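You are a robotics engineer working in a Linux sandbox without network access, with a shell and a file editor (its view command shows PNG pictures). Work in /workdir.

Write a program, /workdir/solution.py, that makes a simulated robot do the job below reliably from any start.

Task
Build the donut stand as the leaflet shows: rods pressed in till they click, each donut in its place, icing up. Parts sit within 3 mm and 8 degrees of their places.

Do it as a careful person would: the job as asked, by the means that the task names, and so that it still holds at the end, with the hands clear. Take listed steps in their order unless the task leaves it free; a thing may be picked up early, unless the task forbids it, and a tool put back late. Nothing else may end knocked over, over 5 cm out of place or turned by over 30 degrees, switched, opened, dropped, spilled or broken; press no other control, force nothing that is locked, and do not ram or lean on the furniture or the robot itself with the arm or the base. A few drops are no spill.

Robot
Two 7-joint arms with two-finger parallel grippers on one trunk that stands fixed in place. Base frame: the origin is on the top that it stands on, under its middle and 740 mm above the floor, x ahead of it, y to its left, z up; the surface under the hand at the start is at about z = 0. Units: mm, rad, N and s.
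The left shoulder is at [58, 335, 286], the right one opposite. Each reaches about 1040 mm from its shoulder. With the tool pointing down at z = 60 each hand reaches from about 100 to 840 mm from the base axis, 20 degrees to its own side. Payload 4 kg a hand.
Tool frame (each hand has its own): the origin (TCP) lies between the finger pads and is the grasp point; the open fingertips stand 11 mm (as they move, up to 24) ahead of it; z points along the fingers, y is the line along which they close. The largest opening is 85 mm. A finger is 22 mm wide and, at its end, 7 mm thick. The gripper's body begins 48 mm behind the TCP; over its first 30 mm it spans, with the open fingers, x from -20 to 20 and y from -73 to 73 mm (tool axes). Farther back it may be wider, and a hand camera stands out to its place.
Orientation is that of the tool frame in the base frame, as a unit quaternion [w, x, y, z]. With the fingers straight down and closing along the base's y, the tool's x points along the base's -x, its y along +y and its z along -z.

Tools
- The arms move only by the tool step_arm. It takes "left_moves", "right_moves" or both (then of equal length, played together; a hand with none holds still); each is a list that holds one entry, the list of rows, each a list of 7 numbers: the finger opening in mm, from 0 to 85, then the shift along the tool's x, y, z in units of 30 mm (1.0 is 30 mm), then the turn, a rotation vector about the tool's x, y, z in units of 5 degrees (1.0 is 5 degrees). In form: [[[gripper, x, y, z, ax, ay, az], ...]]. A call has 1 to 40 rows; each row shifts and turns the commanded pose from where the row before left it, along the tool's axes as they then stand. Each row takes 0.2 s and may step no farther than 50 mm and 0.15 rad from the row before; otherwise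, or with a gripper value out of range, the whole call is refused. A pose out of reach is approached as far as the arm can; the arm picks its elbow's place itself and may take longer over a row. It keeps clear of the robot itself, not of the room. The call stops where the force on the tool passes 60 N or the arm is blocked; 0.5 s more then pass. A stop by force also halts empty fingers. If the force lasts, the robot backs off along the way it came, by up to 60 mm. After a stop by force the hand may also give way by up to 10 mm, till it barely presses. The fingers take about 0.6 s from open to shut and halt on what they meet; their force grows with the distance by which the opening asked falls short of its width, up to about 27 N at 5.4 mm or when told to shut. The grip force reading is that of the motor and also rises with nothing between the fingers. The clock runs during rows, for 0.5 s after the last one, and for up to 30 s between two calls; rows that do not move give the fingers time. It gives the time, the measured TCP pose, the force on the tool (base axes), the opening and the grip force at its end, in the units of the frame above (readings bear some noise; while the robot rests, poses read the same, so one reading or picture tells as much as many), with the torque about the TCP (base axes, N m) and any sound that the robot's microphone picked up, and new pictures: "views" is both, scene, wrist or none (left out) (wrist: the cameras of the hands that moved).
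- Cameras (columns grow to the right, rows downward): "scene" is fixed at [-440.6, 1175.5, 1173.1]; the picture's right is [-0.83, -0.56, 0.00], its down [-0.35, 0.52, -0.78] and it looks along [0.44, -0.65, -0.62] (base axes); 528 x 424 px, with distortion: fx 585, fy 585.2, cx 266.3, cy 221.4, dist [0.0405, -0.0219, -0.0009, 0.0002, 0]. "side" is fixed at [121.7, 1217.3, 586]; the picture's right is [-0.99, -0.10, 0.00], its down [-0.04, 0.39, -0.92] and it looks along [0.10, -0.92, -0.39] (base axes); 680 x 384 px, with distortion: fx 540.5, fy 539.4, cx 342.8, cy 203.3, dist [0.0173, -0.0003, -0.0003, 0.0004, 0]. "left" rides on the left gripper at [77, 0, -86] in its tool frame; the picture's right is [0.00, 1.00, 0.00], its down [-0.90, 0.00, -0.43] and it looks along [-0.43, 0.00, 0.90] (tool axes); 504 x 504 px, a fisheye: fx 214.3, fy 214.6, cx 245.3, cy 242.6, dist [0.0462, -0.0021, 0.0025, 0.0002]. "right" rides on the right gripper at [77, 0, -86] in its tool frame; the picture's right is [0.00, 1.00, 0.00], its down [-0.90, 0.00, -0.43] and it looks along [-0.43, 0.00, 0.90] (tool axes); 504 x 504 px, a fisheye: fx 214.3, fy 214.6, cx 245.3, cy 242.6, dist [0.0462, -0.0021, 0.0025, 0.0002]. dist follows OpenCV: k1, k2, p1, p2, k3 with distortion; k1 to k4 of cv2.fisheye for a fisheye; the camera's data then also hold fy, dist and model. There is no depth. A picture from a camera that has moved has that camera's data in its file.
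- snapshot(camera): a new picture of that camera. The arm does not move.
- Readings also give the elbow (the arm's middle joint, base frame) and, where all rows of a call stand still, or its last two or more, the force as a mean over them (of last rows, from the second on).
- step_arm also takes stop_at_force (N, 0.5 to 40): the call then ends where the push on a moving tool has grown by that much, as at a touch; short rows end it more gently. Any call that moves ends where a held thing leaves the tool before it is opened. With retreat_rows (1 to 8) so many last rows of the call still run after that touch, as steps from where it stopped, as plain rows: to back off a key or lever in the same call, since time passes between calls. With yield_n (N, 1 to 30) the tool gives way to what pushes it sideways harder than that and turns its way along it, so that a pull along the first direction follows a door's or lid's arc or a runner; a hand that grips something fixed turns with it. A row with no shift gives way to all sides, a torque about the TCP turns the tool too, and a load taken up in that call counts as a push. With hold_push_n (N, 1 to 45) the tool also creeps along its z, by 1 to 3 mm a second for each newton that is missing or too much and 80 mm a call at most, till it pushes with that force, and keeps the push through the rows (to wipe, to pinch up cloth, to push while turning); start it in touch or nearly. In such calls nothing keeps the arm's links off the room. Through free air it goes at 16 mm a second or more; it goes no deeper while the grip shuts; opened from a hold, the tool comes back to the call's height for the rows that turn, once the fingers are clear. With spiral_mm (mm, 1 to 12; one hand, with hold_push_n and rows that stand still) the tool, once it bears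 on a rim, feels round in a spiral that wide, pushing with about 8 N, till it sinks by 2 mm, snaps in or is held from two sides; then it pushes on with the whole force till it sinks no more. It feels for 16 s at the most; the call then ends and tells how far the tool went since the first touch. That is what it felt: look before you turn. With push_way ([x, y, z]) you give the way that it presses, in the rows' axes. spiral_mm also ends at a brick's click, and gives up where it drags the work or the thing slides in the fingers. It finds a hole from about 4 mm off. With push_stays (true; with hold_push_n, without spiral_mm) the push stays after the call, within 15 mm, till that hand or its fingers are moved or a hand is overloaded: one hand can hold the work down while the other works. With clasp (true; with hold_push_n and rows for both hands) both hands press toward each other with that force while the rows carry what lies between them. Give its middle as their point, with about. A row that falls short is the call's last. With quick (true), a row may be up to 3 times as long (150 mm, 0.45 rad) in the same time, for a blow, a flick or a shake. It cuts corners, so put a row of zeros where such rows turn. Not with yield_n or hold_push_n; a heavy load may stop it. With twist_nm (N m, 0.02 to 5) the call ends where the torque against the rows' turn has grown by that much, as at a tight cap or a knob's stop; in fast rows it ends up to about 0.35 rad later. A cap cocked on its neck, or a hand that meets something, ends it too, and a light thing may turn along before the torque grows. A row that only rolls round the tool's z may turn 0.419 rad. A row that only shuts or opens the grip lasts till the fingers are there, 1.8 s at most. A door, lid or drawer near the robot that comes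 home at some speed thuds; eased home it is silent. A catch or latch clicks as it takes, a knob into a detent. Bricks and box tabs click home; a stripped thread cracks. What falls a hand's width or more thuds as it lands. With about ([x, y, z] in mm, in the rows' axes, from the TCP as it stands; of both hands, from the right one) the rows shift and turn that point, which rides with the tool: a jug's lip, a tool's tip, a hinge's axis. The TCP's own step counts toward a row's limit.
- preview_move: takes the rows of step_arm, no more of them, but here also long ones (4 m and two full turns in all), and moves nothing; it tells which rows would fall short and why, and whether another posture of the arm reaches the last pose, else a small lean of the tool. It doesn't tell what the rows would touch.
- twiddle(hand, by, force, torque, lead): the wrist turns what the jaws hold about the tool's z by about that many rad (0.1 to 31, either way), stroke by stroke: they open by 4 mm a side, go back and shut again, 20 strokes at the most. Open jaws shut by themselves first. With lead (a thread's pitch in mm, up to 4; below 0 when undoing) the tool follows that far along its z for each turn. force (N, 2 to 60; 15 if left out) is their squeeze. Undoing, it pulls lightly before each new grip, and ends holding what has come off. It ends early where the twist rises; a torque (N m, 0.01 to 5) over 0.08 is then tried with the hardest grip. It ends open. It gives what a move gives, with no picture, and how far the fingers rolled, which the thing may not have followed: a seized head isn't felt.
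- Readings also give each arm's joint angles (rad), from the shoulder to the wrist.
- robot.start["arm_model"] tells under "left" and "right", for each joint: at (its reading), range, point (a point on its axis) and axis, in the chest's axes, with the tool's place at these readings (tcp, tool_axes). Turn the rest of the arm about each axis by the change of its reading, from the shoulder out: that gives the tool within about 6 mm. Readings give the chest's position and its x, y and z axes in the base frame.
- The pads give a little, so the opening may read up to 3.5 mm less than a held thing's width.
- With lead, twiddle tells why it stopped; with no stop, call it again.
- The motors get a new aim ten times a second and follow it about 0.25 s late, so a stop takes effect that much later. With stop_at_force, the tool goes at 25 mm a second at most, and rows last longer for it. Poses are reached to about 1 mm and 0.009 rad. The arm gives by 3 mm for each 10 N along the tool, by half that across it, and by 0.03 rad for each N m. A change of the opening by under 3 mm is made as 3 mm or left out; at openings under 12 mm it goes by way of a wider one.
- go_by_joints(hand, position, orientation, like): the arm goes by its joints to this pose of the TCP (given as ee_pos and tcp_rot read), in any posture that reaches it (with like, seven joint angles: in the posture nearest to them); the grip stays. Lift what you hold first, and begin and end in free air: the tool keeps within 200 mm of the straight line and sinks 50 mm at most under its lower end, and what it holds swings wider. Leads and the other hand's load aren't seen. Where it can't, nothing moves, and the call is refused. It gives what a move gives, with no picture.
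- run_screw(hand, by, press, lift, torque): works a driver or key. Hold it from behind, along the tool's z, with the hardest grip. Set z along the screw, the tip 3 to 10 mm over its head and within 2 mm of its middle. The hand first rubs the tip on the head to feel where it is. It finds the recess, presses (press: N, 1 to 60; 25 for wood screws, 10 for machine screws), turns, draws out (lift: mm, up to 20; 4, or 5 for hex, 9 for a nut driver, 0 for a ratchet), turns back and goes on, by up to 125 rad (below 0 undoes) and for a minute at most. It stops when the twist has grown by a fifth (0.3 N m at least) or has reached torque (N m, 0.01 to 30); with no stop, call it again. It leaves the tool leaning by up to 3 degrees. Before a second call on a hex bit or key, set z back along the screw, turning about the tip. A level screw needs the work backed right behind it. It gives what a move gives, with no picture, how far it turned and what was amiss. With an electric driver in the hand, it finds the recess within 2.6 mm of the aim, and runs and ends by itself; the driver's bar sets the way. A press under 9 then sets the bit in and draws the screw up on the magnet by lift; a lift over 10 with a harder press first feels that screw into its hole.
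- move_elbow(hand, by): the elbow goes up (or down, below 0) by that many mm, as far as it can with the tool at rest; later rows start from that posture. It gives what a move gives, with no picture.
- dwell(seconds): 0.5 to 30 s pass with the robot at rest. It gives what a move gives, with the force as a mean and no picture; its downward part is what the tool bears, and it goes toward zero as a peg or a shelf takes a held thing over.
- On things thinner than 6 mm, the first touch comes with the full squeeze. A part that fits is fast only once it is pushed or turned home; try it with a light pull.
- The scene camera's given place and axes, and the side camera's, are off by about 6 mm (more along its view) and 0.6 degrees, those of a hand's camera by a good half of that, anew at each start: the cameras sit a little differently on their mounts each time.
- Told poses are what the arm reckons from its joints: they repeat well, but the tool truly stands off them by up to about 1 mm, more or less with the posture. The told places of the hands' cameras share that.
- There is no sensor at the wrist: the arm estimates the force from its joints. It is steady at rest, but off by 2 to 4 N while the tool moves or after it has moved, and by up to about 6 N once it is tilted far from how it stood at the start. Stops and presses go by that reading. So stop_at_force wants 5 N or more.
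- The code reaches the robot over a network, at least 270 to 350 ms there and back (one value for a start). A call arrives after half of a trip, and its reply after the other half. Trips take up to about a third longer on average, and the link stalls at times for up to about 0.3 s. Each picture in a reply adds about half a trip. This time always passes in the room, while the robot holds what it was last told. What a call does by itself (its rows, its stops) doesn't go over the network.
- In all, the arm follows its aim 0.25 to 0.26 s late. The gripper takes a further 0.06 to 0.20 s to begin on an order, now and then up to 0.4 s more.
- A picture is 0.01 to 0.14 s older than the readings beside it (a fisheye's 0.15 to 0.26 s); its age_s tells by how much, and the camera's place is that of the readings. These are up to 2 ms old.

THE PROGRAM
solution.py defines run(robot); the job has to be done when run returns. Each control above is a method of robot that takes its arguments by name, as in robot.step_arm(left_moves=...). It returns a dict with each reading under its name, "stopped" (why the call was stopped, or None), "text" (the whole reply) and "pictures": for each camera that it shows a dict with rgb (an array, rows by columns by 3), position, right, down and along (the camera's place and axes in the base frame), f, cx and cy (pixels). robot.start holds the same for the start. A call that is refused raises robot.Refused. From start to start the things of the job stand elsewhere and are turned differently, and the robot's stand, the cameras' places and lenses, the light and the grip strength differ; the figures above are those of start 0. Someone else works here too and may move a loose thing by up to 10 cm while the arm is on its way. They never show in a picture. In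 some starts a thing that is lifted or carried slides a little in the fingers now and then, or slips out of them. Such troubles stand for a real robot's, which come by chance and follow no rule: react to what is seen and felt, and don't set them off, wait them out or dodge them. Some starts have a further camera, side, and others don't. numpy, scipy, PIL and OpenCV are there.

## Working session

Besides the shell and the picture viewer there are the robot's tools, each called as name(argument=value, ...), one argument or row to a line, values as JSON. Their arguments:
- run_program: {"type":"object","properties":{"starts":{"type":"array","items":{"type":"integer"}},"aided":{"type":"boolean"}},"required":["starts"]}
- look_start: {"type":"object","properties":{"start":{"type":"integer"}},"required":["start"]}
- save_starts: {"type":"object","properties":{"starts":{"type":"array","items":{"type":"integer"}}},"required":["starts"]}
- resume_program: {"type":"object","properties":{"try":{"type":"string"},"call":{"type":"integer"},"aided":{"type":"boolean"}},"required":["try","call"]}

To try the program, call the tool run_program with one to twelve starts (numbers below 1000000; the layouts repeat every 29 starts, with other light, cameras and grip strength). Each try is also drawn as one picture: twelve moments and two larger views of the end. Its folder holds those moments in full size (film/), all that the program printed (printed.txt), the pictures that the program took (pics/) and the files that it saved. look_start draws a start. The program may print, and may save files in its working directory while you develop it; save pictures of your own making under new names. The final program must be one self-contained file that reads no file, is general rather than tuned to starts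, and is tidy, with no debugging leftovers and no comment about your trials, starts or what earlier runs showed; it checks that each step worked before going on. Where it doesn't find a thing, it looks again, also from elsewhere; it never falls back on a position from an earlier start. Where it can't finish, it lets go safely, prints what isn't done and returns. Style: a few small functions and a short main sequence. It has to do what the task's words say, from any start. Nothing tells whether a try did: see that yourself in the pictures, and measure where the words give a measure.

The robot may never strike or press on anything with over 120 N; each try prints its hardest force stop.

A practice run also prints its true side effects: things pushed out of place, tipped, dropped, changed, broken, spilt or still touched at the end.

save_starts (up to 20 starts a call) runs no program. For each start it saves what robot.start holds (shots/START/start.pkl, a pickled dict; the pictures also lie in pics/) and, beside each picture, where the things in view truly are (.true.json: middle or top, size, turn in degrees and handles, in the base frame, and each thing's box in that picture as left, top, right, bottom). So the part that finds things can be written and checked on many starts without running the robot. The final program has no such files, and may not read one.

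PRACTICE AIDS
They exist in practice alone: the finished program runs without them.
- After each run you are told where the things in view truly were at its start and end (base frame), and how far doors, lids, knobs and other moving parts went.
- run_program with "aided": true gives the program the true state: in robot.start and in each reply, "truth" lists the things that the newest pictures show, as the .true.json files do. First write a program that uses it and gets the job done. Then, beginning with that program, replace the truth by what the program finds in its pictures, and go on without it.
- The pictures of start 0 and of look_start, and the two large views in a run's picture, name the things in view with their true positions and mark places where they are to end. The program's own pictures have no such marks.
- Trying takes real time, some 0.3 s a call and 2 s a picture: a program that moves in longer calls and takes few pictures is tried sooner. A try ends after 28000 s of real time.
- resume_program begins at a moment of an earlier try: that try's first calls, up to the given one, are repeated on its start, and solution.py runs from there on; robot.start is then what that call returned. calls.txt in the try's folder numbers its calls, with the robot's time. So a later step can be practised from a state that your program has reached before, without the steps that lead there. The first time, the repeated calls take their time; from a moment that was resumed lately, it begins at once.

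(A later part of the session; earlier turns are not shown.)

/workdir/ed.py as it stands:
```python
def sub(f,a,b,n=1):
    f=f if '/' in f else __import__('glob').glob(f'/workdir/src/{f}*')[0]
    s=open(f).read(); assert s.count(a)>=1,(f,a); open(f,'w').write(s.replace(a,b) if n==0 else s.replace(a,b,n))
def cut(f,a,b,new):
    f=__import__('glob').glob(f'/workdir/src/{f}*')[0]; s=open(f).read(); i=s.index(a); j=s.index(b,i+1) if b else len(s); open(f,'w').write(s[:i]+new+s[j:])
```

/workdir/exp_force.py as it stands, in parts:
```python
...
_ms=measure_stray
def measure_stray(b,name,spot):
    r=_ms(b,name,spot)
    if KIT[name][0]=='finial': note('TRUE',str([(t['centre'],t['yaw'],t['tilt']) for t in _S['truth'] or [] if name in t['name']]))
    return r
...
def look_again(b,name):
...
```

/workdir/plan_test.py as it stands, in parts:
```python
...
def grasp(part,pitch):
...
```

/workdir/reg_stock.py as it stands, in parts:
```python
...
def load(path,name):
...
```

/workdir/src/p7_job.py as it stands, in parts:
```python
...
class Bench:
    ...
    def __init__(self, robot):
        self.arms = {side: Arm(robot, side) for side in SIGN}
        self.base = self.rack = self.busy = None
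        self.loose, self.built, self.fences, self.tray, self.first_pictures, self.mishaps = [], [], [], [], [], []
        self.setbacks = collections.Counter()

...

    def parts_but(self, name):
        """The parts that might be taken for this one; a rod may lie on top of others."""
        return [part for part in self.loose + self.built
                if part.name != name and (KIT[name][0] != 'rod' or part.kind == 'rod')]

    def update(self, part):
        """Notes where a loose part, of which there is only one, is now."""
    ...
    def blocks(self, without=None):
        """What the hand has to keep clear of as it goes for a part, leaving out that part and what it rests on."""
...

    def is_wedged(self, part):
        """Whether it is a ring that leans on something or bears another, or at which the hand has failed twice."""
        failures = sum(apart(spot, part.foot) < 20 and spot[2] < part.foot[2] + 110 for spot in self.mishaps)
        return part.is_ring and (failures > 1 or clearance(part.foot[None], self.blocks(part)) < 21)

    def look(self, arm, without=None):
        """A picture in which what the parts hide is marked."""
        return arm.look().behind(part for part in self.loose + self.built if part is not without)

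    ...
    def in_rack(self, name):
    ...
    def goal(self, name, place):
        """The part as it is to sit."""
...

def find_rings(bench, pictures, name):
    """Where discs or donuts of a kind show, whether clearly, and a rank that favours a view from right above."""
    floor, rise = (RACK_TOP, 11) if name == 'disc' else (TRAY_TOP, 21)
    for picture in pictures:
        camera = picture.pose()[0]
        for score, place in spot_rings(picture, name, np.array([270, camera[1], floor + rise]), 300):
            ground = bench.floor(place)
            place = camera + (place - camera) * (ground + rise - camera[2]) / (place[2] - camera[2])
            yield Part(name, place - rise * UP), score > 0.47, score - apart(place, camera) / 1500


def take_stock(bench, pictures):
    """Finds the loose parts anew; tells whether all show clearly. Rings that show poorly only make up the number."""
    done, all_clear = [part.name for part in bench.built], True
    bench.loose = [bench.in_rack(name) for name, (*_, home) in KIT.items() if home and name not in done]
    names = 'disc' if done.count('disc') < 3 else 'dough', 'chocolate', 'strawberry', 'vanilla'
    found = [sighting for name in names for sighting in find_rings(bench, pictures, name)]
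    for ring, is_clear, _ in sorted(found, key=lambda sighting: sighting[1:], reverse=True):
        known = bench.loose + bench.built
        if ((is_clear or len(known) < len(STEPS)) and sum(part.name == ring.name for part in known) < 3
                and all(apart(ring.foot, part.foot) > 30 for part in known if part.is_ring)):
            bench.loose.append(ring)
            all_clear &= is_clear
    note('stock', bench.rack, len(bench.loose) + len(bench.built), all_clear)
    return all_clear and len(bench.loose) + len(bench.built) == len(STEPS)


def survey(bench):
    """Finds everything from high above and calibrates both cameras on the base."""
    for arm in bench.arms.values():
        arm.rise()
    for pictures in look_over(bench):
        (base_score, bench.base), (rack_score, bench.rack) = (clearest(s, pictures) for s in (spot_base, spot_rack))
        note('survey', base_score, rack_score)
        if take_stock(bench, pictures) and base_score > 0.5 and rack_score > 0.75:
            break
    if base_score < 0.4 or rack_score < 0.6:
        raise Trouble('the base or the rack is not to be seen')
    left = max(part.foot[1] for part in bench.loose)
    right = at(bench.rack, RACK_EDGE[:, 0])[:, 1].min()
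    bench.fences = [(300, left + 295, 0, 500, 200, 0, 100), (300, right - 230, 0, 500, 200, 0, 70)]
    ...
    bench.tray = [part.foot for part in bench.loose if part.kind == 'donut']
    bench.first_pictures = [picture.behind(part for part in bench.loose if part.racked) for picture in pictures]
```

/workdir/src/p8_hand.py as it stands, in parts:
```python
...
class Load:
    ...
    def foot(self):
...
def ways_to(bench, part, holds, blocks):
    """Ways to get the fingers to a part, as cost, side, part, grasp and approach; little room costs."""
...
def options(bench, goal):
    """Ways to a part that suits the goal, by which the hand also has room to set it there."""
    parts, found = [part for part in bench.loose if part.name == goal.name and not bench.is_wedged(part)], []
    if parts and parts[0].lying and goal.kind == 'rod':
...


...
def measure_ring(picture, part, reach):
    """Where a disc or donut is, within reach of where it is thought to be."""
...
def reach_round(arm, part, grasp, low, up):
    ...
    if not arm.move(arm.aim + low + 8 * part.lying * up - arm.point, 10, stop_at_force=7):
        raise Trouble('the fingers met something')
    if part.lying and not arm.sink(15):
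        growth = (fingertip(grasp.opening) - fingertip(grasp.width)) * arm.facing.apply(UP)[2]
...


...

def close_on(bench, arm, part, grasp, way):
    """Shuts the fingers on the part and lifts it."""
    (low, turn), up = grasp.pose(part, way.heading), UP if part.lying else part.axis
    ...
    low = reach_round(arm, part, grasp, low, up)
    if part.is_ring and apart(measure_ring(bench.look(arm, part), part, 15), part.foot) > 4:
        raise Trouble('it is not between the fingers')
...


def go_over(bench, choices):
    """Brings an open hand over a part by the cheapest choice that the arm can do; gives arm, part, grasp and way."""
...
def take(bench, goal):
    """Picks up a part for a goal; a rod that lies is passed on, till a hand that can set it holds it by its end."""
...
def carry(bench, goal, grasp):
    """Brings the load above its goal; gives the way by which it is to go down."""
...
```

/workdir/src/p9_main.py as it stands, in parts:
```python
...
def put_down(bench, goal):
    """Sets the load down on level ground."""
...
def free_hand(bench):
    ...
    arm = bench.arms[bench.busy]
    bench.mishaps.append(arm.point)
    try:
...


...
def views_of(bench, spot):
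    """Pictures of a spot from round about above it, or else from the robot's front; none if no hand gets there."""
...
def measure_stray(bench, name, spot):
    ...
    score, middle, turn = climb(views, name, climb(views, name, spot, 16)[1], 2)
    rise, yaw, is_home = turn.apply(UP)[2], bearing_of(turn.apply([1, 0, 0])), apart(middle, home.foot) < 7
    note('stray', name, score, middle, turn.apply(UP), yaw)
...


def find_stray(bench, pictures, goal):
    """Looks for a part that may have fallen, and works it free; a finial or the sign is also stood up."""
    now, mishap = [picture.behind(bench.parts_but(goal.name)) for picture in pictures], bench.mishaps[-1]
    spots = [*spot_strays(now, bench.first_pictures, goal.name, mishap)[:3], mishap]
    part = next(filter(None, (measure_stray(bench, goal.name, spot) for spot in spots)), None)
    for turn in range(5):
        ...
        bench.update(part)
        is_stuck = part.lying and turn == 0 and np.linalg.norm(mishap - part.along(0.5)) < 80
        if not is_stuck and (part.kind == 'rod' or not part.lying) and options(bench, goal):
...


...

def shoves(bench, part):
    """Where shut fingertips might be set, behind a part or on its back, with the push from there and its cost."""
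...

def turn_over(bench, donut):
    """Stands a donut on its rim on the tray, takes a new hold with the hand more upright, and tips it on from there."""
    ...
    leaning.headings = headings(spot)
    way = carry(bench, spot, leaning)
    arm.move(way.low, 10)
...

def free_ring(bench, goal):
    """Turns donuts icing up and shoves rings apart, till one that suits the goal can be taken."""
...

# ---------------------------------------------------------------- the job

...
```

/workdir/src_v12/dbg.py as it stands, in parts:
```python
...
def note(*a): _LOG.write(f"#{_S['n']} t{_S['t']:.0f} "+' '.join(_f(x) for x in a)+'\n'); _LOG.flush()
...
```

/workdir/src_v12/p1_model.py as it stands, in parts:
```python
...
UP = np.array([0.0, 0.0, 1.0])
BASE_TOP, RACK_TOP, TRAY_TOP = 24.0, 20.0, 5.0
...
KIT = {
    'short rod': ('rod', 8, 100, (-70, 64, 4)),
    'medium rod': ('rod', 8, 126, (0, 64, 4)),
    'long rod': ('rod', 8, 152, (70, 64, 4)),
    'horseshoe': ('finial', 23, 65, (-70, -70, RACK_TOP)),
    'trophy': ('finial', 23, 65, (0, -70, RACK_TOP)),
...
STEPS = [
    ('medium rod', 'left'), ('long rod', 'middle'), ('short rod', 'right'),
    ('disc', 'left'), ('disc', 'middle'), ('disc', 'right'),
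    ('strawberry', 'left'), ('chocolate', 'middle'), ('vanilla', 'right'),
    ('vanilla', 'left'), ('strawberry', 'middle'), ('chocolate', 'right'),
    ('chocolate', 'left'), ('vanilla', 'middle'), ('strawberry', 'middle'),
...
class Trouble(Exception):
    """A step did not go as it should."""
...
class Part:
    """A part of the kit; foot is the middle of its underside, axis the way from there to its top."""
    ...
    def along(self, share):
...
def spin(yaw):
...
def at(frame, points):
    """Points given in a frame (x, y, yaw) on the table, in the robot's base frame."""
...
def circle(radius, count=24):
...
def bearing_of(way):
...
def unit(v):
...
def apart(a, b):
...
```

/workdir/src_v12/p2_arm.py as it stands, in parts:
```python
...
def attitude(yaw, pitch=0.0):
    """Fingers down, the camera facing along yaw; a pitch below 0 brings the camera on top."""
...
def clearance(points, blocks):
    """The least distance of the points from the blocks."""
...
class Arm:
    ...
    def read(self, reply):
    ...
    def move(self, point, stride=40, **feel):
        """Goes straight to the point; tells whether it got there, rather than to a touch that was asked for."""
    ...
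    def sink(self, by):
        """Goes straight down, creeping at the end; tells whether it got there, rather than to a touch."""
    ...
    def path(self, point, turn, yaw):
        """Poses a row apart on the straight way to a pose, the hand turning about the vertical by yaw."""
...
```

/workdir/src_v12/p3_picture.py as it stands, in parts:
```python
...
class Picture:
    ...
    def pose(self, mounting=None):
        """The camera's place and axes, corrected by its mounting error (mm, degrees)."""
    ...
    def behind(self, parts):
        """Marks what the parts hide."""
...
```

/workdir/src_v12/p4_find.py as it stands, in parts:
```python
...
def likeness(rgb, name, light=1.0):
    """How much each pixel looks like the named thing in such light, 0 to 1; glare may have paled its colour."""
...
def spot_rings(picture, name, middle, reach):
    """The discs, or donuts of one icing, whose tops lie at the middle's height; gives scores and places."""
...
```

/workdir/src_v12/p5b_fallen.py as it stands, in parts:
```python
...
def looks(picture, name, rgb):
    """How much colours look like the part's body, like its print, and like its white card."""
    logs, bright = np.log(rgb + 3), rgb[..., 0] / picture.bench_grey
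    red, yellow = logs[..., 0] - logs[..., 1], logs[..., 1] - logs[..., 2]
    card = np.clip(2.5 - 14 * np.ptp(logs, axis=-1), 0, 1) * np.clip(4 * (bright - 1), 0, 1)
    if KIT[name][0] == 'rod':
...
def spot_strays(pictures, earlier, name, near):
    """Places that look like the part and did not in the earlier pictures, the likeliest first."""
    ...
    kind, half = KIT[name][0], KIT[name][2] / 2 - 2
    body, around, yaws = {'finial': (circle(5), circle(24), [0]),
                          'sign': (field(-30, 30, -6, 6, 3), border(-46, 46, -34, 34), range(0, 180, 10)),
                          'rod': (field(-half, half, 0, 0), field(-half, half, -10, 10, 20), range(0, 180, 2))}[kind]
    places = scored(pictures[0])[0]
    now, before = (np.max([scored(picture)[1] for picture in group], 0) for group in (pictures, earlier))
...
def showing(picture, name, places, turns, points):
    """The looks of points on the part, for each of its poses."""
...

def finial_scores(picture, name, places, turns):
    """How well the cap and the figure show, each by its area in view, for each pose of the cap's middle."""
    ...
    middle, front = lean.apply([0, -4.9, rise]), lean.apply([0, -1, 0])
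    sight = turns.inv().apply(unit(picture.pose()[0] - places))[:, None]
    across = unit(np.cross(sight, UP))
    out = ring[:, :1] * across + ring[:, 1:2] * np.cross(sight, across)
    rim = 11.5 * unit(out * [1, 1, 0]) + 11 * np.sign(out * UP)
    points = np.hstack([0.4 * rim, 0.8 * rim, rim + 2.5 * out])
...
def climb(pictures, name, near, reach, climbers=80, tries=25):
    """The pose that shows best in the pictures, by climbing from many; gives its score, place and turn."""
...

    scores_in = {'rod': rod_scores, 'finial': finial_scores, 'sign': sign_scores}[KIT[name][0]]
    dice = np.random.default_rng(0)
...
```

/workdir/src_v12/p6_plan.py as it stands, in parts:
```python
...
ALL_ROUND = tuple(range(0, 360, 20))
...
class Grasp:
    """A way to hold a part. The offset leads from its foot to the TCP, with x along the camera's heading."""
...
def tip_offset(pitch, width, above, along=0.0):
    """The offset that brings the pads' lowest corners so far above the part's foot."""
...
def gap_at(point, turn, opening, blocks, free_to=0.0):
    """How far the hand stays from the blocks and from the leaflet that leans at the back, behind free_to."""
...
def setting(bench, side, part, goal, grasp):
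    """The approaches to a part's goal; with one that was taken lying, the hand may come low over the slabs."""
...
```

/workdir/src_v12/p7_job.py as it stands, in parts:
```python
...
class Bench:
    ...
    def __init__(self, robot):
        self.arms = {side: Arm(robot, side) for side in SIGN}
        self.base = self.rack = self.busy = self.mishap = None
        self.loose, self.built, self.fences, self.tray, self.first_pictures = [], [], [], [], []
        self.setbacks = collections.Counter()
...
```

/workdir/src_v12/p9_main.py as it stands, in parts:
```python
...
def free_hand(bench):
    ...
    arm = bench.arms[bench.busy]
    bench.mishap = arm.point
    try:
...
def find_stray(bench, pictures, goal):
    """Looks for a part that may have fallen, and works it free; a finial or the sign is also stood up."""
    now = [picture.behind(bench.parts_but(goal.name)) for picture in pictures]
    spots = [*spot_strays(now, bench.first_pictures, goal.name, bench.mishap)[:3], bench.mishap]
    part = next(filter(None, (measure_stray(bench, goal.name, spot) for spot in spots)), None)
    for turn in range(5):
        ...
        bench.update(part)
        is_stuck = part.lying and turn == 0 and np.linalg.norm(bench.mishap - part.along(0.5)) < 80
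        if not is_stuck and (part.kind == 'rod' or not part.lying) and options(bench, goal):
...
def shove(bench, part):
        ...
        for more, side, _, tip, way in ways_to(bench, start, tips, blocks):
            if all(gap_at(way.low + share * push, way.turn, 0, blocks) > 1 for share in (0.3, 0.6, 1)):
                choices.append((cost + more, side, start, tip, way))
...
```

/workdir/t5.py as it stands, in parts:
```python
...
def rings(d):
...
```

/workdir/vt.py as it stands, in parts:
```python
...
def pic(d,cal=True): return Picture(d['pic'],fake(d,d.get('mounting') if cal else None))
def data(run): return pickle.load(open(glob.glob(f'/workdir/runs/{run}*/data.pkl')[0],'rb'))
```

```bash
cd /workdir && sed -n '/^#984 .*take dough/,/^#1050/p' runs/058_start146/log.txt | cut -c1-170 | grep -v preview; python3 - <<'P'
import pickle
D=pickle.load(open('runs/058_start146/data.pkl','rb'))
print([ (d['n'],len(d['truth'] or [])) for d in D[-40:]])
P
cat runs/058_start146/calls.txt | tail -5
```

```text
#984 t2177 take dough right -48 54 140 0.70
#985 t2186  . go_b l 150.2 820.0 350.3 F -1.9 2.5 1.4 w 67.20 0.00 -1.4 0.4 0.0 1.1 -0.0 1.6 0.2 e665 
#986 t2188  . step r 150.4 -820.1 349.8 F 1.9 0.8 -1.3 w 67.70 0.10 -1.4 0.5 0.1 1.1 -0.0 1.6 0.2 e664 
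#987 t2197  . go_b r 245.1 4.2 244.8 F 1.4 1.5 -1.9 w 67.70 0.10 2.0 0.6 0.7 1.6 0.3 1.4 -2.1 e618 
#989 t2199  . step r 245.1 3.5 84.5 F -0.5 1.6 -1.1 w 67.20 0.10 1.8 0.9 0.4 1.7 0.4 1.1 -2.4 e546 
#990 t2200  . step r 244.7 3.4 94.5 F -0.2 1.6 -3.6 w 67.70 0.10 1.8 0.9 0.4 1.8 0.4 1.1 -2.4 e554 
#991 t2200 picture 159
#991 t2200 ring 0.84 [1.50 -1.50 0.00] [1.53 -1.10 3.70] 0.98
#992 t2202  . step r 244.7 3.4 94.2 F 0.0 1.7 -3.5 w 67.70 0.20 1.8 0.9 0.4 1.8 0.4 1.1 -2.4 e553 
#993 t2203  . step r 246.3 2.1 79.3 F -0.6 3.3 0.5 w 67.20 0.10 1.8 0.9 0.4 1.8 0.4 1.1 -2.5 e546 
#994 t2204  . step r 246.4 2.9 64.6 F -0.4 2.0 -0.1 w 67.20 0.10 1.8 0.9 0.4 1.8 0.4 1.1 -2.5 e534 
#995 t2206  . step r 246.5 2.6 24.8 F -0.6 2.4 -1.3 w 67.20 0.00 1.8 1.0 0.4 1.7 0.4 1.0 -2.5 e506 
#996 t2206 picture 160
#996 t2206 ring 0.70 [0.00 -1.50 0.00] [0.44 -0.04 3.39] 0.73
#997 t2210  . step r 247.0 3.6 27.0 F -0.3 3.8 3.0 w 48.40 2.90 1.8 1.0 0.4 1.7 0.4 1.0 -2.5 e508 
#998 t2211  . dwel r 247.0 3.6 27.0 F -0.3 3.8 3.0 w 48.40 2.90 1.8 1.0 0.4 1.7 0.4 1.0 -2.5 e508 
#999 t2213  . dwel r 247.0 3.6 27.0 F -0.3 3.8 2.9 w 48.40 3.20 1.8 1.0 0.4 1.7 0.4 1.0 -2.5 e508 
#1000 t2215  . dwel r 247.0 3.6 27.0 F -0.3 3.7 3.0 w 48.40 2.40 1.8 1.0 0.4 1.7 0.4 1.0 -2.5 e508 
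#1001 t2216  . dwel r 247.0 3.6 27.0 F -0.4 3.7 3.0 w 48.40 2.70 1.8 1.0 0.4 1.7 0.4 1.0 -2.5 e508 
#1001 t2216 felt 49 48.40 2.80
#1001 t2216 grip 48.40 2.70 [0.66 0.57 2.36]
#1002 t2218  . step r 246.4 2.5 50.1 F -0.8 2.0 -2.1 w 48.00 1.50 1.8 1.0 0.4 1.8 0.4 1.0 -2.5 e527 
#1003 t2219  . step r 246.7 3.2 85.3 F -0.4 0.1 -1.4 w 48.00 0.90 1.8 0.9 0.4 1.8 0.4 1.1 -2.5 e552 
#1004 t2221  . step r 244.6 4.2 245.7 F -0.4 1.4 -3.3 w 48.00 1.20 1.8 0.6 0.4 1.6 0.5 1.4 -2.3 e633 
#1004 t2221 set 100 0.39
#1005 t2228  . go_b r 286.8 229.6 253.5 F 0.6 0.1 -2.7 w 48.00 1.20 1.5 0.5 0.8 1.8 -1.3 0.9 -1.4 e646 
#1007 t2230  . step r 287.2 229.1 98.2 F 1.1 1.8 1.3 w 48.00 1.30 1.3 0.8 0.6 1.9 -1.7 0.9 -0.9 e575 
#1008 t2232  . step r 286.4 230.2 39.4 F 1.4 2.4 3.3 w 48.00 1.50 1.3 0.9 0.6 1.9 -1.9 0.9 -0.8 e532 stopped in row 7 (right hand): the held thing left the tool
#1009 t2233  . step r 286.7 229.1 38.8 F 1.2 2.8 0.6 w 48.00 1.60 1.3 0.9 0.6 1.9 -1.9 0.9 -0.8 e532 
#1011 t2235  . step r 286.7 229.2 38.8 F 1.3 2.7 0.3 w 66.80 0.00 1.3 0.9 0.6 1.9 -1.9 0.9 -0.8 e532 
#1013 t2238  . step r 285.4 236.0 46.3 F 0.7 2.0 -0.1 w 66.80 0.00 1.6 1.1 1.0 1.3 -1.0 1.2 -2.0 e473 
#1014 t2240  . step r 285.2 236.2 46.6 F 0.7 1.6 2.3 w 47.20 3.00 1.6 1.1 1.0 1.3 -1.0 1.2 -2.0 e474 
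#1015 t2242  . dwel r 285.2 236.2 46.5 F 1.0 2.0 2.4 w 47.60 2.50 1.6 1.1 1.0 1.3 -1.0 1.2 -2.0 e474 
#1016 t2243  . dwel r 285.2 236.2 46.5 F 1.0 2.0 2.4 w 47.60 2.90 1.6 1.1 1.0 1.3 -1.0 1.2 -2.0 e474 
#1017 t2245  . dwel r 285.2 236.2 46.5 F 0.9 1.8 2.3 w 47.60 3.10 1.6 1.1 1.0 1.3 -1.0 1.2 -2.0 e474 
#1018 t2246  . dwel r 285.2 236.2 46.5 F 0.9 1.8 2.3 w 47.60 2.60 1.6 1.1 1.0 1.3 -1.0 1.2 -2.0 e474 
#1018 t2246 felt 49 47.60 2.77
#1019 t2248  . step r 285.6 236.2 53.6 F 0.1 1.4 0.1 w 47.20 2.80 1.6 1.1 1.0 1.3 -1.0 1.2 -2.0 e477 
#1021 t2250  . step r 286.6 229.2 46.5 F -1.2 1.9 0.2 w 47.20 2.40 1.4 0.9 0.7 1.9 -1.9 1.0 -0.8 e529 
#1022 t2251  . step r 287.0 229.3 42.3 F 0.0 1.5 1.4 w 47.20 2.30 1.4 1.0 0.7 1.9 -1.9 1.0 -0.8 e526 
#1023 t2253  . step r 286.9 229.3 42.2 F 0.0 1.6 0.9 w 67.20 0.00 1.4 1.0 0.7 1.9 -1.9 1.0 -0.8 e526 
#1024 t2254  . step r 286.2 228.8 56.3 F -0.2 0.8 -2.0 w 67.20 0.00 1.4 0.9 0.7 1.9 -1.9 1.0 -0.8 e538 
#1025 t2255  . step r 286.1 229.2 98.9 F -1.3 0.8 -0.1 w 67.20 0.00 1.4 0.8 0.7 1.9 -1.7 1.0 -0.9 e567 
#1026 t2257  . step r 286.6 229.3 253.9 F 1.9 2.1 -1.5 w 67.20 0.00 1.5 0.6 0.8 1.7 -1.3 1.0 -1.4 e642 
#1027 t2266  . go_b r 400.0 -770.5 329.5 F 1.6 2.0 -0.4 w 67.20 0.00 -0.9 0.6 0.0 0.9 -0.0 1.6 0.9 e629 
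#1028 t2266 picture 161
#1029 t2270  . go_b r 399.9 -349.5 330.1 F 1.7 -1.1 -1.0 w 67.20 0.00 -0.1 0.1 -0.1 1.7 0.0 1.4 0.1 e705 
#1030 t2270 picture 162
#1031 t2275  . go_b r 149.3 -820.3 350.0 F 1.3 0.6 -1.2 w 67.20 0.10 -1.4 0.5 0.1 1.1 -0.0 1.6 0.2 e663 
#1032 t2281  . go_b l 399.7 69.2 330.3 F -3.0 0.2 0.2 w 67.20 0.10 0.6 0.3 -0.0 1.4 0.0 1.4 -0.7 e690 
#1033 t2281 picture 163
#1033 t2281 base [-0.88 -1.89 -0.11] 0.95
#1033 t2281 rack [1.52 1.03 -0.05] 0.99
#1033 t2281 stock [335.08 -456.23 276.37] 18 True
#1034 t2289  . go_b l 149.9 819.4 350.0 F -1.4 -0.7 -0.1 w 67.20 0.10 -1.4 0.5 0.0 1.1 -0.0 1.6 0.2 e665 
#1035 t2292  . go_b r 330.7 -619.7 330.8 F -0.2 -0.3 -0.7 w 67.20 0.10 -0.8 0.2 0.0 1.5 0.0 1.4 0.8 e698 
#1036 t2292 picture 164
#1037 t2297  . go_b r 330.2 -199.5 330.3 F -0.7 -0.2 0.1 w 67.20 0.10 0.2 -0.0 -0.2 1.8 -0.0 1.4 -0.4 e707 
#1038 t2297 picture 165
#1039 t2303  . go_b r 149.5 -820.3 349.6 F 1.4 0.4 -0.9 w 67.20 0.10 -1.4 0.5 0.0 1.1 -0.0 1.6 0.2 e664 
#1040 t2309  . go_b l 330.2 219.4 330.1 F -0.5 1.7 -0.3 w 67.20 0.00 0.1 -0.0 -0.2 1.8 -0.0 1.4 -0.4 e706 
#1041 t2309 picture 166
#1041 t2309 base [-0.43 -2.55 -0.16] 0.97
#1041 t2309 rack [1.52 1.03 -0.05] 0.99
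#1041 t2309 stock [335.08 -456.23 276.37] 19 True
#1041 t2309 LOOSE [('dou', 265, -64, 0, ''), ('str', 218, -85, 0, 'W')]
#1041 t2309 TRUE []
#1041 t2309 take strawberry left 0 0 180 0.68
#1042 t2317  . step l 330.5 219.7 330.0 F -0.5 1.6 -0.4 w 0.00 36.10 0.1 -0.0 -0.2 1.8 -0.0 1.4 -0.4 e706 
#1043 t2320  . go_b l 209.3 -40.9 244.6 F -2.1 0.8 1.2 w 0.00 35.60 0.5 0.5 -1.0 1.7 0.4 1.2 -0.2 e667 
#1045 t2322  . step l 208.8 -40.5 199.7 F -1.2 2.5 2.1 w 0.00 35.70 0.5 0.5 -0.9 1.8 0.5 1.1 -0.3 e657 
#1046 t2329  . step l 209.0 -40.8 49.0 F -0.4 -0.6 -0.5 w 0.00 36.60 0.7 0.7 -0.7 2.0 0.7 0.7 -0.5 e599 
#1047 t2331  . step l 208.6 -40.6 41.3 F -0.3 0.7 -0.5 w 0.00 35.80 0.7 0.8 -0.7 2.0 0.8 0.7 -0.5 e595 
#1048 t2334  . step l 209.1 -40.9 26.9 F -2.0 1.5 2.4 w 0.00 35.50 0.7 0.8 -0.6 2.0 0.8 0.6 -0.5 e588 
#1049 t2338  . step l 214.4 -69.4 27.4 F -2.5 2.0 0.1 w 0.00 35.70 0.8 0.8 -0.7 1.9 0.8 0.7 -0.5 e576 stopped in row 13 (left hand): the force on the tool changed by as m
#1049 t2338 drag strawberry [8.78 -44.14 0.00] [-2.50 2.00 0.10] [5.24 -28.99 -6.60]
#1050 t2340  . step l 215.7 -69.9 220.6 F -1.3 1.2 -0.1 w 0.00 35.30 0.6 0.5 -0.9 1.7 0.4 1.2 -0.2 e651 
[(979, 0), (981, 0), (984, 0), (991, 0), (996, 0), (1028, 0), (1030, 0), (1033, 0), (1036, 0), (1038, 0), (1041, 0), (1054, 0), (1056, 0), (1059, 0), (1062, 0), (1064, 0), (1067, 0), (1070, 0), (1072, 0), (1075, 0), (1088, 0), (1090, 0), (1093, 0), (1096, 0), (1098, 0), (1101, 0), (1104, 0), (1106, 0), (1109, 0), (1116, 0), (1124, 0), (1126, 0), (1129, 0), (1132, 0), (1134, 0), (1137, 0), (1140, 0), (1142, 0), (1145, 0), (1152, 0)]
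1148 2675.8 s step_arm
1149 2677.8 s step_arm
1150 2679.8 s step_arm
1151 2681.1 s step_arm
1152 2690.0 s go_by_joints
```

```bash
cd /workdir && cp -r src src_v13_shove && cat > /tmp/e5.py <<'P'
import sys; sys.path.insert(0,'/workdir')
from ed import *
# ---- bench
sub('p7',"self.base = self.rack = self.busy = None\n        self.loose, self.built, self.fences, self.tray, self.first_pictures, self.mishaps = [], [], [], [], [], []",
 "self.base = self.rack = self.busy = self.mishap = None\n        self.loose, self.built, self.fences, self.tray, self.settled, self.first_pictures = [], [], [], [], [], []")
cut('p7','    def is_wedged','    def look(self, arm','')
cut('p7','def find_rings','def survey','''def find_rings(bench, pictures, name):
    """Where discs or donuts of a kind show, each with a rank that favours a view from right above."""
    floor, rise = (RACK_TOP, 11) if name == 'disc' else (TRAY_TOP, 21)
    for picture in pictures:
        camera = picture.pose()[0]
        for score, place in spot_rings(picture, name, np.array([270, camera[1], floor + rise]), 300):
            place = camera + (place - camera) * (bench.floor(place) + rise - camera[2]) / (place[2] - camera[2])
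            if score > 0.47:
                yield score - apart(place, camera) / 1500, Part(name, place - rise * UP)


def take_stock(bench, pictures):
    """Finds the loose parts anew; tells whether all are there."""
    done = [part.name for part in bench.built]
    bench.loose = [bench.in_rack(name) for name, (*_, home) in KIT.items() if home and name not in done]
    names = 'disc' if done.count('disc') < 3 else 'dough', 'chocolate', 'strawberry', 'vanilla'
    found = [sighting for name in names for sighting in find_rings(bench, pictures, name)]
    for _, ring in sorted(found, key=lambda sighting: -sighting[0]):
        if (sum(part.name == ring.name for part in bench.loose + bench.built) < 3
                and all(apart(ring.foot, part.foot) > 36 for part in bench.loose if part.is_ring)):
            bench.loose.append(ring)
    note('stock', bench.rack, len(bench.loose) + len(bench.built))
    return bench.is_complete()


''')
sub('p7','''    def parts_but(self, name):''','''    def is_complete(self):
        return len(self.loose) + len(self.built) == len(STEPS)

    def parts_but(self, name):''')
sub('p7',"    bench.first_pictures = [","    bench.settled = [part.foot for part in bench.loose if part.is_ring]\n    bench.first_pictures = [")
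sub('p8'," and not bench.is_wedged(part)]","]")
sub('p9',"bench.mishaps.append(arm.point)","bench.mishap = arm.point")
sub('p9','''    now, mishap = [picture.behind(bench.parts_but(goal.name)) for picture in pictures], bench.mishaps[-1]
    spots = [*spot_strays(now, bench.first_pictures, goal.name, mishap)[:3], mishap]
''','''    now = [picture.behind(bench.parts_but(goal.name)) for picture in pictures]
    spots = [*spot_strays(now, bench.first_pictures, goal.name, bench.mishap)[:3], bench.mishap]
''')
sub('p9',"np.linalg.norm(mishap - part.along(0.5))","np.linalg.norm(bench.mishap - part.along(0.5))")
# ---- shove as before, but free to work at the leaflet's foot
old=open('src_v12/p9_main.py').read()
cut('p9','def shoves','def turn_over',old[old.index('def shoves'):old.index('def turn_over')].replace(
"gap_at(way.low + share * push, way.turn, 0, blocks) > 1 for share in (0.3, 0.6, 1)","gap_at(way.low + s * push, way.turn, 0, blocks, start.foot[0]) > 1 for s in (0.3, 0.6, 1)"))
# ---- pose of a ring
sub('p5b','''    """How much colours look like the part's body, like its print, and like its white card."""
''','''    """How much colours look like the part's body, like its print, and like its white card."""
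    if not KIT[name][3]:
        return [np.max([likeness(rgb, other, 0.5) for other in KIT if KIT[other][0] == KIT[name][0]], 0)]
''')
sub('p5b','''    body, around, yaws = {'finial': (circle(5), circle(24), [0]),
''','''    body, around, yaws = {'finial': (circle(5), circle(24), [0]),
''')
sub('p5b','''range(0, 180, 2))}[kind]''','''range(0, 180, 2))
                          }.get(kind, (circle(13), circle(38), [0]))''')
sub('p5b','''def finial_scores(''','''def sight_lines(picture, places, turns):
    """In a part's own axes, for each of its poses: the way to the camera, and ways all round across it."""
    sight, ring = turns.inv().apply(unit(picture.pose()[0] - places))[:, None], circle(1, 16)
    across = unit(np.cross(sight, UP))
    return sight, ring[:, :1] * across + ring[:, 1:2] * np.cross(sight, across)


def ring_scores(picture, name, places, turns):
    """How well the outline of a disc or donut shows, for each pose of its middle."""
    out = sight_lines(picture, places, turns)[1]
    level = unit(out * [1, 1, 0])
    rim = 28 * level + 5.5 * np.sign(out * UP) if name == 'disc' else 14 * level + 13 * out
    shown = showing(picture, name, places, turns, np.hstack([0.6 * rim, rim - 3 * out, rim + 3 * out]))[0]
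    return shown @ np.repeat([0.4, 0.6, -0.7], 16) / 16 - 0.3


def finial_scores(''')
sub('p5b','''    sight = turns.inv().apply(unit(picture.pose()[0] - places))[:, None]
    across = unit(np.cross(sight, UP))
    out = ring[:, :1] * across + ring[:, 1:2] * np.cross(sight, across)
''','''    sight, out = sight_lines(picture, places, turns)
''')
sub('p5b',"'sign': sign_scores}[KIT[name][0]]","'sign': sign_scores}.get(KIT[name][0], ring_scores)")
P
python3 /tmp/e5.py; cat > t_ring.py <<'P'
from vt import *
import sys,time
def near_views(D,lo,hi,spot,k=4):
    c=[d for d in D if lo<=d['n']<=hi and abs(d['point'][2]-330)<2]
    seen=[];out=[]
    for d in sorted(c,key=lambda d:apart(d['point'],spot)):
        if all(apart(d['point'],s)>30 for s in seen): seen.append(d['point']); out.append(d)
    return out[:k]
for run,lo,hi in (('058_start145',675,700),('058_start146',530,553),('057_start140',443,468),('058_start148',273,315)):
    D=data(run); T={}
    for d in D:
        if lo<=d['n']<=hi:
            for t in d['truth'] or []:
                if ('donut' in t['name'] or 'disc' in t['name']): T[tuple(t['centre'])]=t
    for c,t in T.items():
        if t['tilt']<3 and np.random.rand()<0.8: continue
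        V=near_views(D,lo,hi,c,3); P=[pic(d) for d in V]; name='disc' if 'disc' in t['name'] else 'dough'
        t0=time.time(); s,m,r=climb(P,name,climb(P,name,np.array([c[0]+5,c[1]-5,20]),10)[1],2); a=r.apply(UP); a*=np.sign(a[2])
        print(run,t['name'][:4],c,t['tilt'],'->',round(s,2),(m-c).round(),'tilt',round(np.degrees(np.arccos(a[2]))),'bear',round(bearing_of(a)),len(P),round(time.time()-t0,1))
P
python3 t_ring.py
```

```text
058_start145 oak  (256.0, -55.0, 30.0) 0 -> 0.0 [ -2.   3. -24.] tilt 87 bear -131 3 1.8
058_start145 stra (333.0, 118.0, 48.0) 0 -> 0.33 [-14.  -1.  -3.] tilt 79 bear 108 3 4.0
058_start145 stra (273.0, 200.0, 30.0) 138 -> 0.35 [-2.  3.  2.] tilt 61 bear 100 3 3.8
058_start145 stra (455.0, 89.0, 24.0) 125 -> 0.45 [-4. -2. -0.] tilt 64 bear 164 3 3.9
058_start145 vani (191.0, 55.0, 24.0) 47 -> 0.44 [-4.  2.  1.] tilt 58 bear 166 3 3.9
058_start145 choc (279.0, 239.0, 30.0) 58 -> 0.48 [-1.  3. -4.] tilt 82 bear 102 3 3.9
058_start146 oak  (351.0, -119.0, 30.0) 180 -> 0.62 [ 0. -1. -3.] tilt 15 bear -70 3 1.8
058_start146 stra (223.0, -87.0, 23.0) 46 -> 0.56 [-3.  1. -1.] tilt 67 bear 116 3 4.0
058_start146 choc (210.0, 147.0, 18.0) 180 -> 0.62 [-1.  0. -0.] tilt 7 bear 87 3 4.1
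058_start146 vani (295.0, 141.0, 18.0) 0 -> 0.66 [-1.  0.  2.] tilt 2 bear 114 3 4.1
058_start146 stra (198.0, 51.0, 18.0) 180 -> 0.54 [-3. -2. -1.] tilt 4 bear -71 3 4.1
057_start140 vani (375.0, 409.0, 18.0) 0 -> 0.55 [ 2. -1.  5.] tilt 5 bear -71 3 4.0
057_start140 choc (218.0, 328.0, 18.0) 0 -> 0.56 [ 2.  1. -0.] tilt 16 bear -96 3 3.9
057_start140 vani (327.0, 346.0, 29.0) 128 -> 0.46 [3. 2. 0.] tilt 53 bear 57 3 4.1
058_start148 oak  (293.0, -353.0, 40.0) 10 -> 0.51 [ 1.  0. -2.] tilt 71 bear -154 3 1.7
058_start148 vani (399.0, -65.0, 18.0) 0 -> 0.55 [2. 1. 2.] tilt 13 bear 169 3 3.9
```

```bash
cd /workdir && cat > /tmp/e6.py <<'P'
import sys; sys.path.insert(0,'/workdir')
from ed import *
sub('p7','''    def parts_but(self, name):''','''    def rings(self, settled):
        """The loose discs and donuts that are known to lie flat and icing up, or the others."""
        return [part for part in self.loose if part.is_ring
                and settled == (part.name != 'dough' and any(apart(part.foot, spot) < 10 for spot in self.settled))]

    def parts_but(self, name):''')
cut('p9','def measure_stray','    rise, yaw, is_home','''def pose_at(bench, name, spot, others):
    """The pose in which a part shows best about a spot, seen past the others: its score, middle and turn."""
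    spot = np.array([*spot[:2], 20])
    views = [view.behind(others) for view in views_of(bench, spot)]
    return climb(views, name, climb(views, name, spot, 16)[1], 2) if views else (0, spot, spin(0))


def measure_stray(bench, name, spot):
    """The part as it lies about a spot, or a finial or the sign as it stands there; None if it is not there."""
    home, (score, middle, turn) = bench.in_rack(name), pose_at(bench, name, spot, bench.parts_but(name))
''')
cut('p9','def turn_over','    way = carry(bench, spot, leaning)','''def open_ground(bench, grasp):
    """A place for the ring in the hand, away from other parts and best on the tray, where the hand has most room."""
    def merit(place):
        room = len(setting(bench, bench.busy, ring, place, grasp))
        return room > 0, min(45, clearance(place.foot[None], bench.blocks())), place.foot[2] < RACK_TOP, room

    ring, spots = bench.load.part, [*bench.tray, *at(bench.rack, [[x, 60, RACK_TOP] for x in (-70, 0, 70)])]
    return max((Part(ring.name, spot) for spot in spots), key=merit)


def lift_out(bench, ring, headings):
    """Takes a ring across its level diameter, and lets go of it on open ground, where it falls flat."""
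    holds = [Grasp(p, tip_offset(p, ring.width, above, along), ring.width, 16, headings, abs(p) / 60 + cost)
             for p in (0, -20, 20, -36, 36) for above, along, cost in ((3, 0, 0), (3, -6, 0.5), (3, 6, 0.5), (8, 0, 1))]
    close_on(bench, *go_over(bench, ways_to(bench, ring, holds, bench.blocks(ring))))
    bench.load.grasp.headings = ALL_ROUND
    place = open_ground(bench, bench.load.grasp)
    put_down(bench, Part(ring.name, place.foot + 18 * UP))


def turn_over(bench, donut):
    """Stands a donut on its rim on the tray, takes a new hold with the hand more upright, and tips it on from there."""
    take(bench, donut)
    load, arm, pitch = bench.load, bench.load.arm, bench.load.grasp.pitch
    middle = load.inside + load.grasp.turn.inv().apply(donut.height / 2 * UP)
    leaning, upright = (Grasp(p, [22, 0, 27] - attitude(0, p).apply(middle), donut.width, 13)
                        for p in (pitch + 90, pitch + 52))
    spot = open_ground(bench, upright)
    leaning.headings = [way.heading for way in setting(bench, arm.side, donut, spot, upright)]
''')
cut('p9','def free_ring','# ---------------------------------------------------------------- the job','''def right_ring(bench, ring):
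    """Looks closely at a ring that has moved, and rights it if need be; tells whether it was handled."""
    score, middle, turn = pose_at(bench, ring.name, ring.foot, bench.built + bench.rings(settled=True))
    axis, floor, is_known = turn.apply(UP), bench.floor(middle), ring in bench.loose
    leans = abs(axis[2]) < 0.9 or middle[2] > floor + ring.height / 2 + 7
    note('stray ring', ring.name, score, middle, axis, floor, is_known)
    if score < 0.25:
        return False
    if leans or floor == BASE_TOP or not is_known or (ring.name == 'dough' and not options(bench, ring)):
        ring = Part(ring.name, np.array([*middle[:2], max(floor, middle[2] - 12)]), bearing_of(axis))
        bench.loose = [part for part in bench.loose if not part.is_ring or apart(part.foot, middle) > 20] + [ring]
        lift_out(bench, ring, (0, 180) if leans else ALL_ROUND)
    elif ring.name == 'dough':
        turn_over(bench, ring)
    else:
        bench.settled.append(ring.foot)
        return False
    return True


def right_rings(bench, pictures, name):
    """Sees to it that all discs and donuts lie flat and icing up; one that does not show so is sought in any pose."""
    earlier = [picture.behind(Part(name, spot) for spot in bench.tray) for picture in bench.first_pictures]
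    bench.settled = [spot for spot in bench.settled if apart(spot, bench.mishap) > 20]
    for _ in range(5):
        now = [picture.behind(part for part in bench.loose if part.is_ring) for picture in pictures]
        spots = [] if bench.is_complete() else spot_strays(now, earlier, name, bench.mishap)[:2]
        moved = sorted(bench.rings(settled=False), key=lambda ring: ring.name != 'dough')
        if not any(right_ring(bench, ring) for ring in [Part(name, spot) for spot in spots] + moved):
            return
        pictures = look_again(bench, name)


def make_good(bench, name, place):
    """Looks again after a mishap. A part that has not strayed is sought in the rack, a rod also loose in its bush."""
    pictures = look_again(bench, name)
    goal = bench.goal(name, place)
    if not goal.is_ring:
        in_bush = goal.kind == 'rod' and bench.setbacks[name] % 2 == 0
        bench.update(find_stray(bench, pictures, goal) or (goal if in_bush else bench.in_rack(name)))
    elif bench.setbacks[name] % 4 or not options(bench, goal):  # now and then, go on with another one
        right_rings(bench, pictures, name)


''')
sub('p8','''def close_on(bench, arm, part, grasp, way):
    """Shuts the fingers on the part and lifts it."""''','''def close_on(bench, arm, part, grasp, way, look=False):
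    """Shuts the fingers on the part, if asked only after a look at it, and lifts it."""''')
sub('p8',"    if part.is_ring and apart(measure_ring(bench.look(arm, part), part, 15)","    if look and apart(measure_ring(bench.look(arm, part), part, 15)")
sub('p8',"    close_on(bench, arm, part, grasp, way)\n","    close_on(bench, arm, part, grasp, way, look=part.is_ring)\n")
sub('p8','''        raise Trouble('the fingers met something')
    if part.lying and not arm.sink(15):''','''        if not part.is_ring or arm.point[2] > low[2] + 6:
            raise Trouble('the fingers met something')
        arm.move(arm.point + 2 * UP)  # the tray's rim
    if part.lying and not arm.sink(15):''')
P
python3 /tmp/e6.py && ./build.sh final && python3 lint.py; sed -n '/^#765 .*take dough/,/^#803/p' runs/058_start146/log.txt | cut -c1-170 | grep -v "preview\|dwel"
```

```text
BIG resting_place 25
unused top []
undefined set()
1823 lines
#765 t1710 take dough left -48 54 40 0.59
#766 t1718  . step l 330.7 219.6 330.1 F 0.4 1.6 1.7 w 67.20 0.10 0.1 -0.0 -0.2 1.8 -0.0 1.4 -0.4 e706 
#767 t1726  . go_b l 214.3 149.0 244.4 F -0.8 2.1 0.4 w 67.20 0.00 -0.7 0.5 -1.0 2.1 -0.3 1.2 2.2 e656 
#769 t1728  . step l 214.1 148.9 89.2 F -0.9 0.7 1.6 w 67.20 0.10 -0.4 0.9 -0.8 2.2 -0.1 0.7 2.3 e551 
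#770 t1729  . step l 214.2 149.3 100.4 F -2.1 0.3 0.0 w 67.20 0.10 -0.5 0.9 -0.8 2.2 -0.1 0.8 2.3 e562 
#771 t1729 picture 127
#771 t1729 ring 0.77 [0.00 3.00 0.00] [1.43 4.48 4.60] 0.90
#772 t1731  . step l 214.0 149.2 100.2 F -2.0 0.2 0.0 w 67.20 0.10 -0.5 0.9 -0.8 2.2 -0.1 0.8 2.3 e561 
#773 t1732  . step l 215.5 153.6 84.7 F -2.2 1.9 1.1 w 67.20 0.00 -0.5 0.9 -0.8 2.2 -0.1 0.7 2.3 e548 
#774 t1733  . step l 215.6 153.3 69.7 F -3.2 1.1 2.2 w 67.20 0.00 -0.4 0.9 -0.7 2.2 -0.1 0.7 2.3 e534 
#775 t1735  . step l 214.9 153.3 29.8 F -1.2 1.5 1.7 w 67.20 0.00 -0.4 1.1 -0.7 2.2 -0.0 0.6 2.3 e496 
#776 t1735 picture 128
#776 t1735 ring 0.60 [0.00 -1.50 0.00] [0.15 0.06 2.02] 0.60
#777 t1738  . step l 215.1 153.5 30.3 F -0.8 1.0 3.0 w 47.20 2.40 -0.4 1.1 -0.7 2.2 -0.0 0.6 2.3 e497 
#781 t1745 felt 49 47.20 2.10
#781 t1745 grip 47.20 2.40 [-0.08 -0.13 0.66]
#782 t1747  . step l 215.4 153.3 54.9 F -0.3 0.8 -0.7 w 47.20 1.30 -0.4 1.0 -0.7 2.2 -0.1 0.7 2.3 e522 
#783 t1748  . step l 215.2 153.4 89.8 F -0.3 1.7 -0.6 w 47.20 2.20 -0.5 0.9 -0.8 2.2 -0.1 0.7 2.3 e553 
#784 t1749  . step l 213.8 149.3 245.5 F -3.2 3.0 0.3 w 47.20 1.30 -0.7 0.5 -1.0 2.1 -0.3 1.2 2.2 e658 
#784 t1749 set 100 0.39
#785 t1758  . go_b l 286.8 230.6 254.4 F -2.0 1.3 -1.2 w 47.20 1.70 0.8 0.4 -0.0 1.9 0.4 1.6 0.4 e678 
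#787 t1760  . step l 286.4 230.9 98.4 F 0.0 0.3 2.7 w 47.20 2.10 0.8 0.7 -0.0 2.0 0.4 1.1 0.2 e612 
#788 t1763  . step l 286.1 231.4 39.5 F -1.3 -2.1 0.9 w 50.00 0.10 0.9 0.8 0.0 2.0 0.4 1.0 0.2 e570 stopped in row 7 (left hand): the held thing left the tool
#790 t1765  . step l 286.1 231.3 39.1 F -2.2 -0.9 1.7 w 49.60 2.10 0.9 0.8 0.0 2.0 0.4 1.0 0.2 e570 
#792 t1768  . step l 286.5 231.2 38.8 F -1.9 -1.1 0.2 w 67.20 0.10 0.9 0.8 0.0 2.0 0.4 1.0 0.2 e570 
#794 t1770  . step l 285.7 237.5 45.2 F -1.0 -0.7 -0.3 w 67.20 0.10 0.4 0.5 -0.1 2.5 0.4 0.3 0.5 e660 
#795 t1772  . step l 285.7 237.5 45.5 F -0.9 -1.2 1.9 w 47.20 3.30 0.3 0.5 -0.1 2.5 0.4 0.3 0.5 e660 
#799 t1779 felt 49 47.20 2.67
#800 t1780  . step l 285.2 238.0 52.9 F -0.8 0.7 -1.8 w 47.20 2.30 0.3 0.4 -0.2 2.5 0.4 0.3 0.5 e665 
#802 t1782  . step l 286.6 230.6 46.8 F -1.5 0.8 1.5 w 47.20 2.00 0.8 0.8 -0.0 2.0 0.4 1.0 0.2 e576 
#803 t1783  . step l 286.0 231.3 41.4 F -1.4 -0.1 1.8 w 47.20 2.30 0.8 0.8 -0.0 2.0 0.4 1.0 0.2 e572 
```

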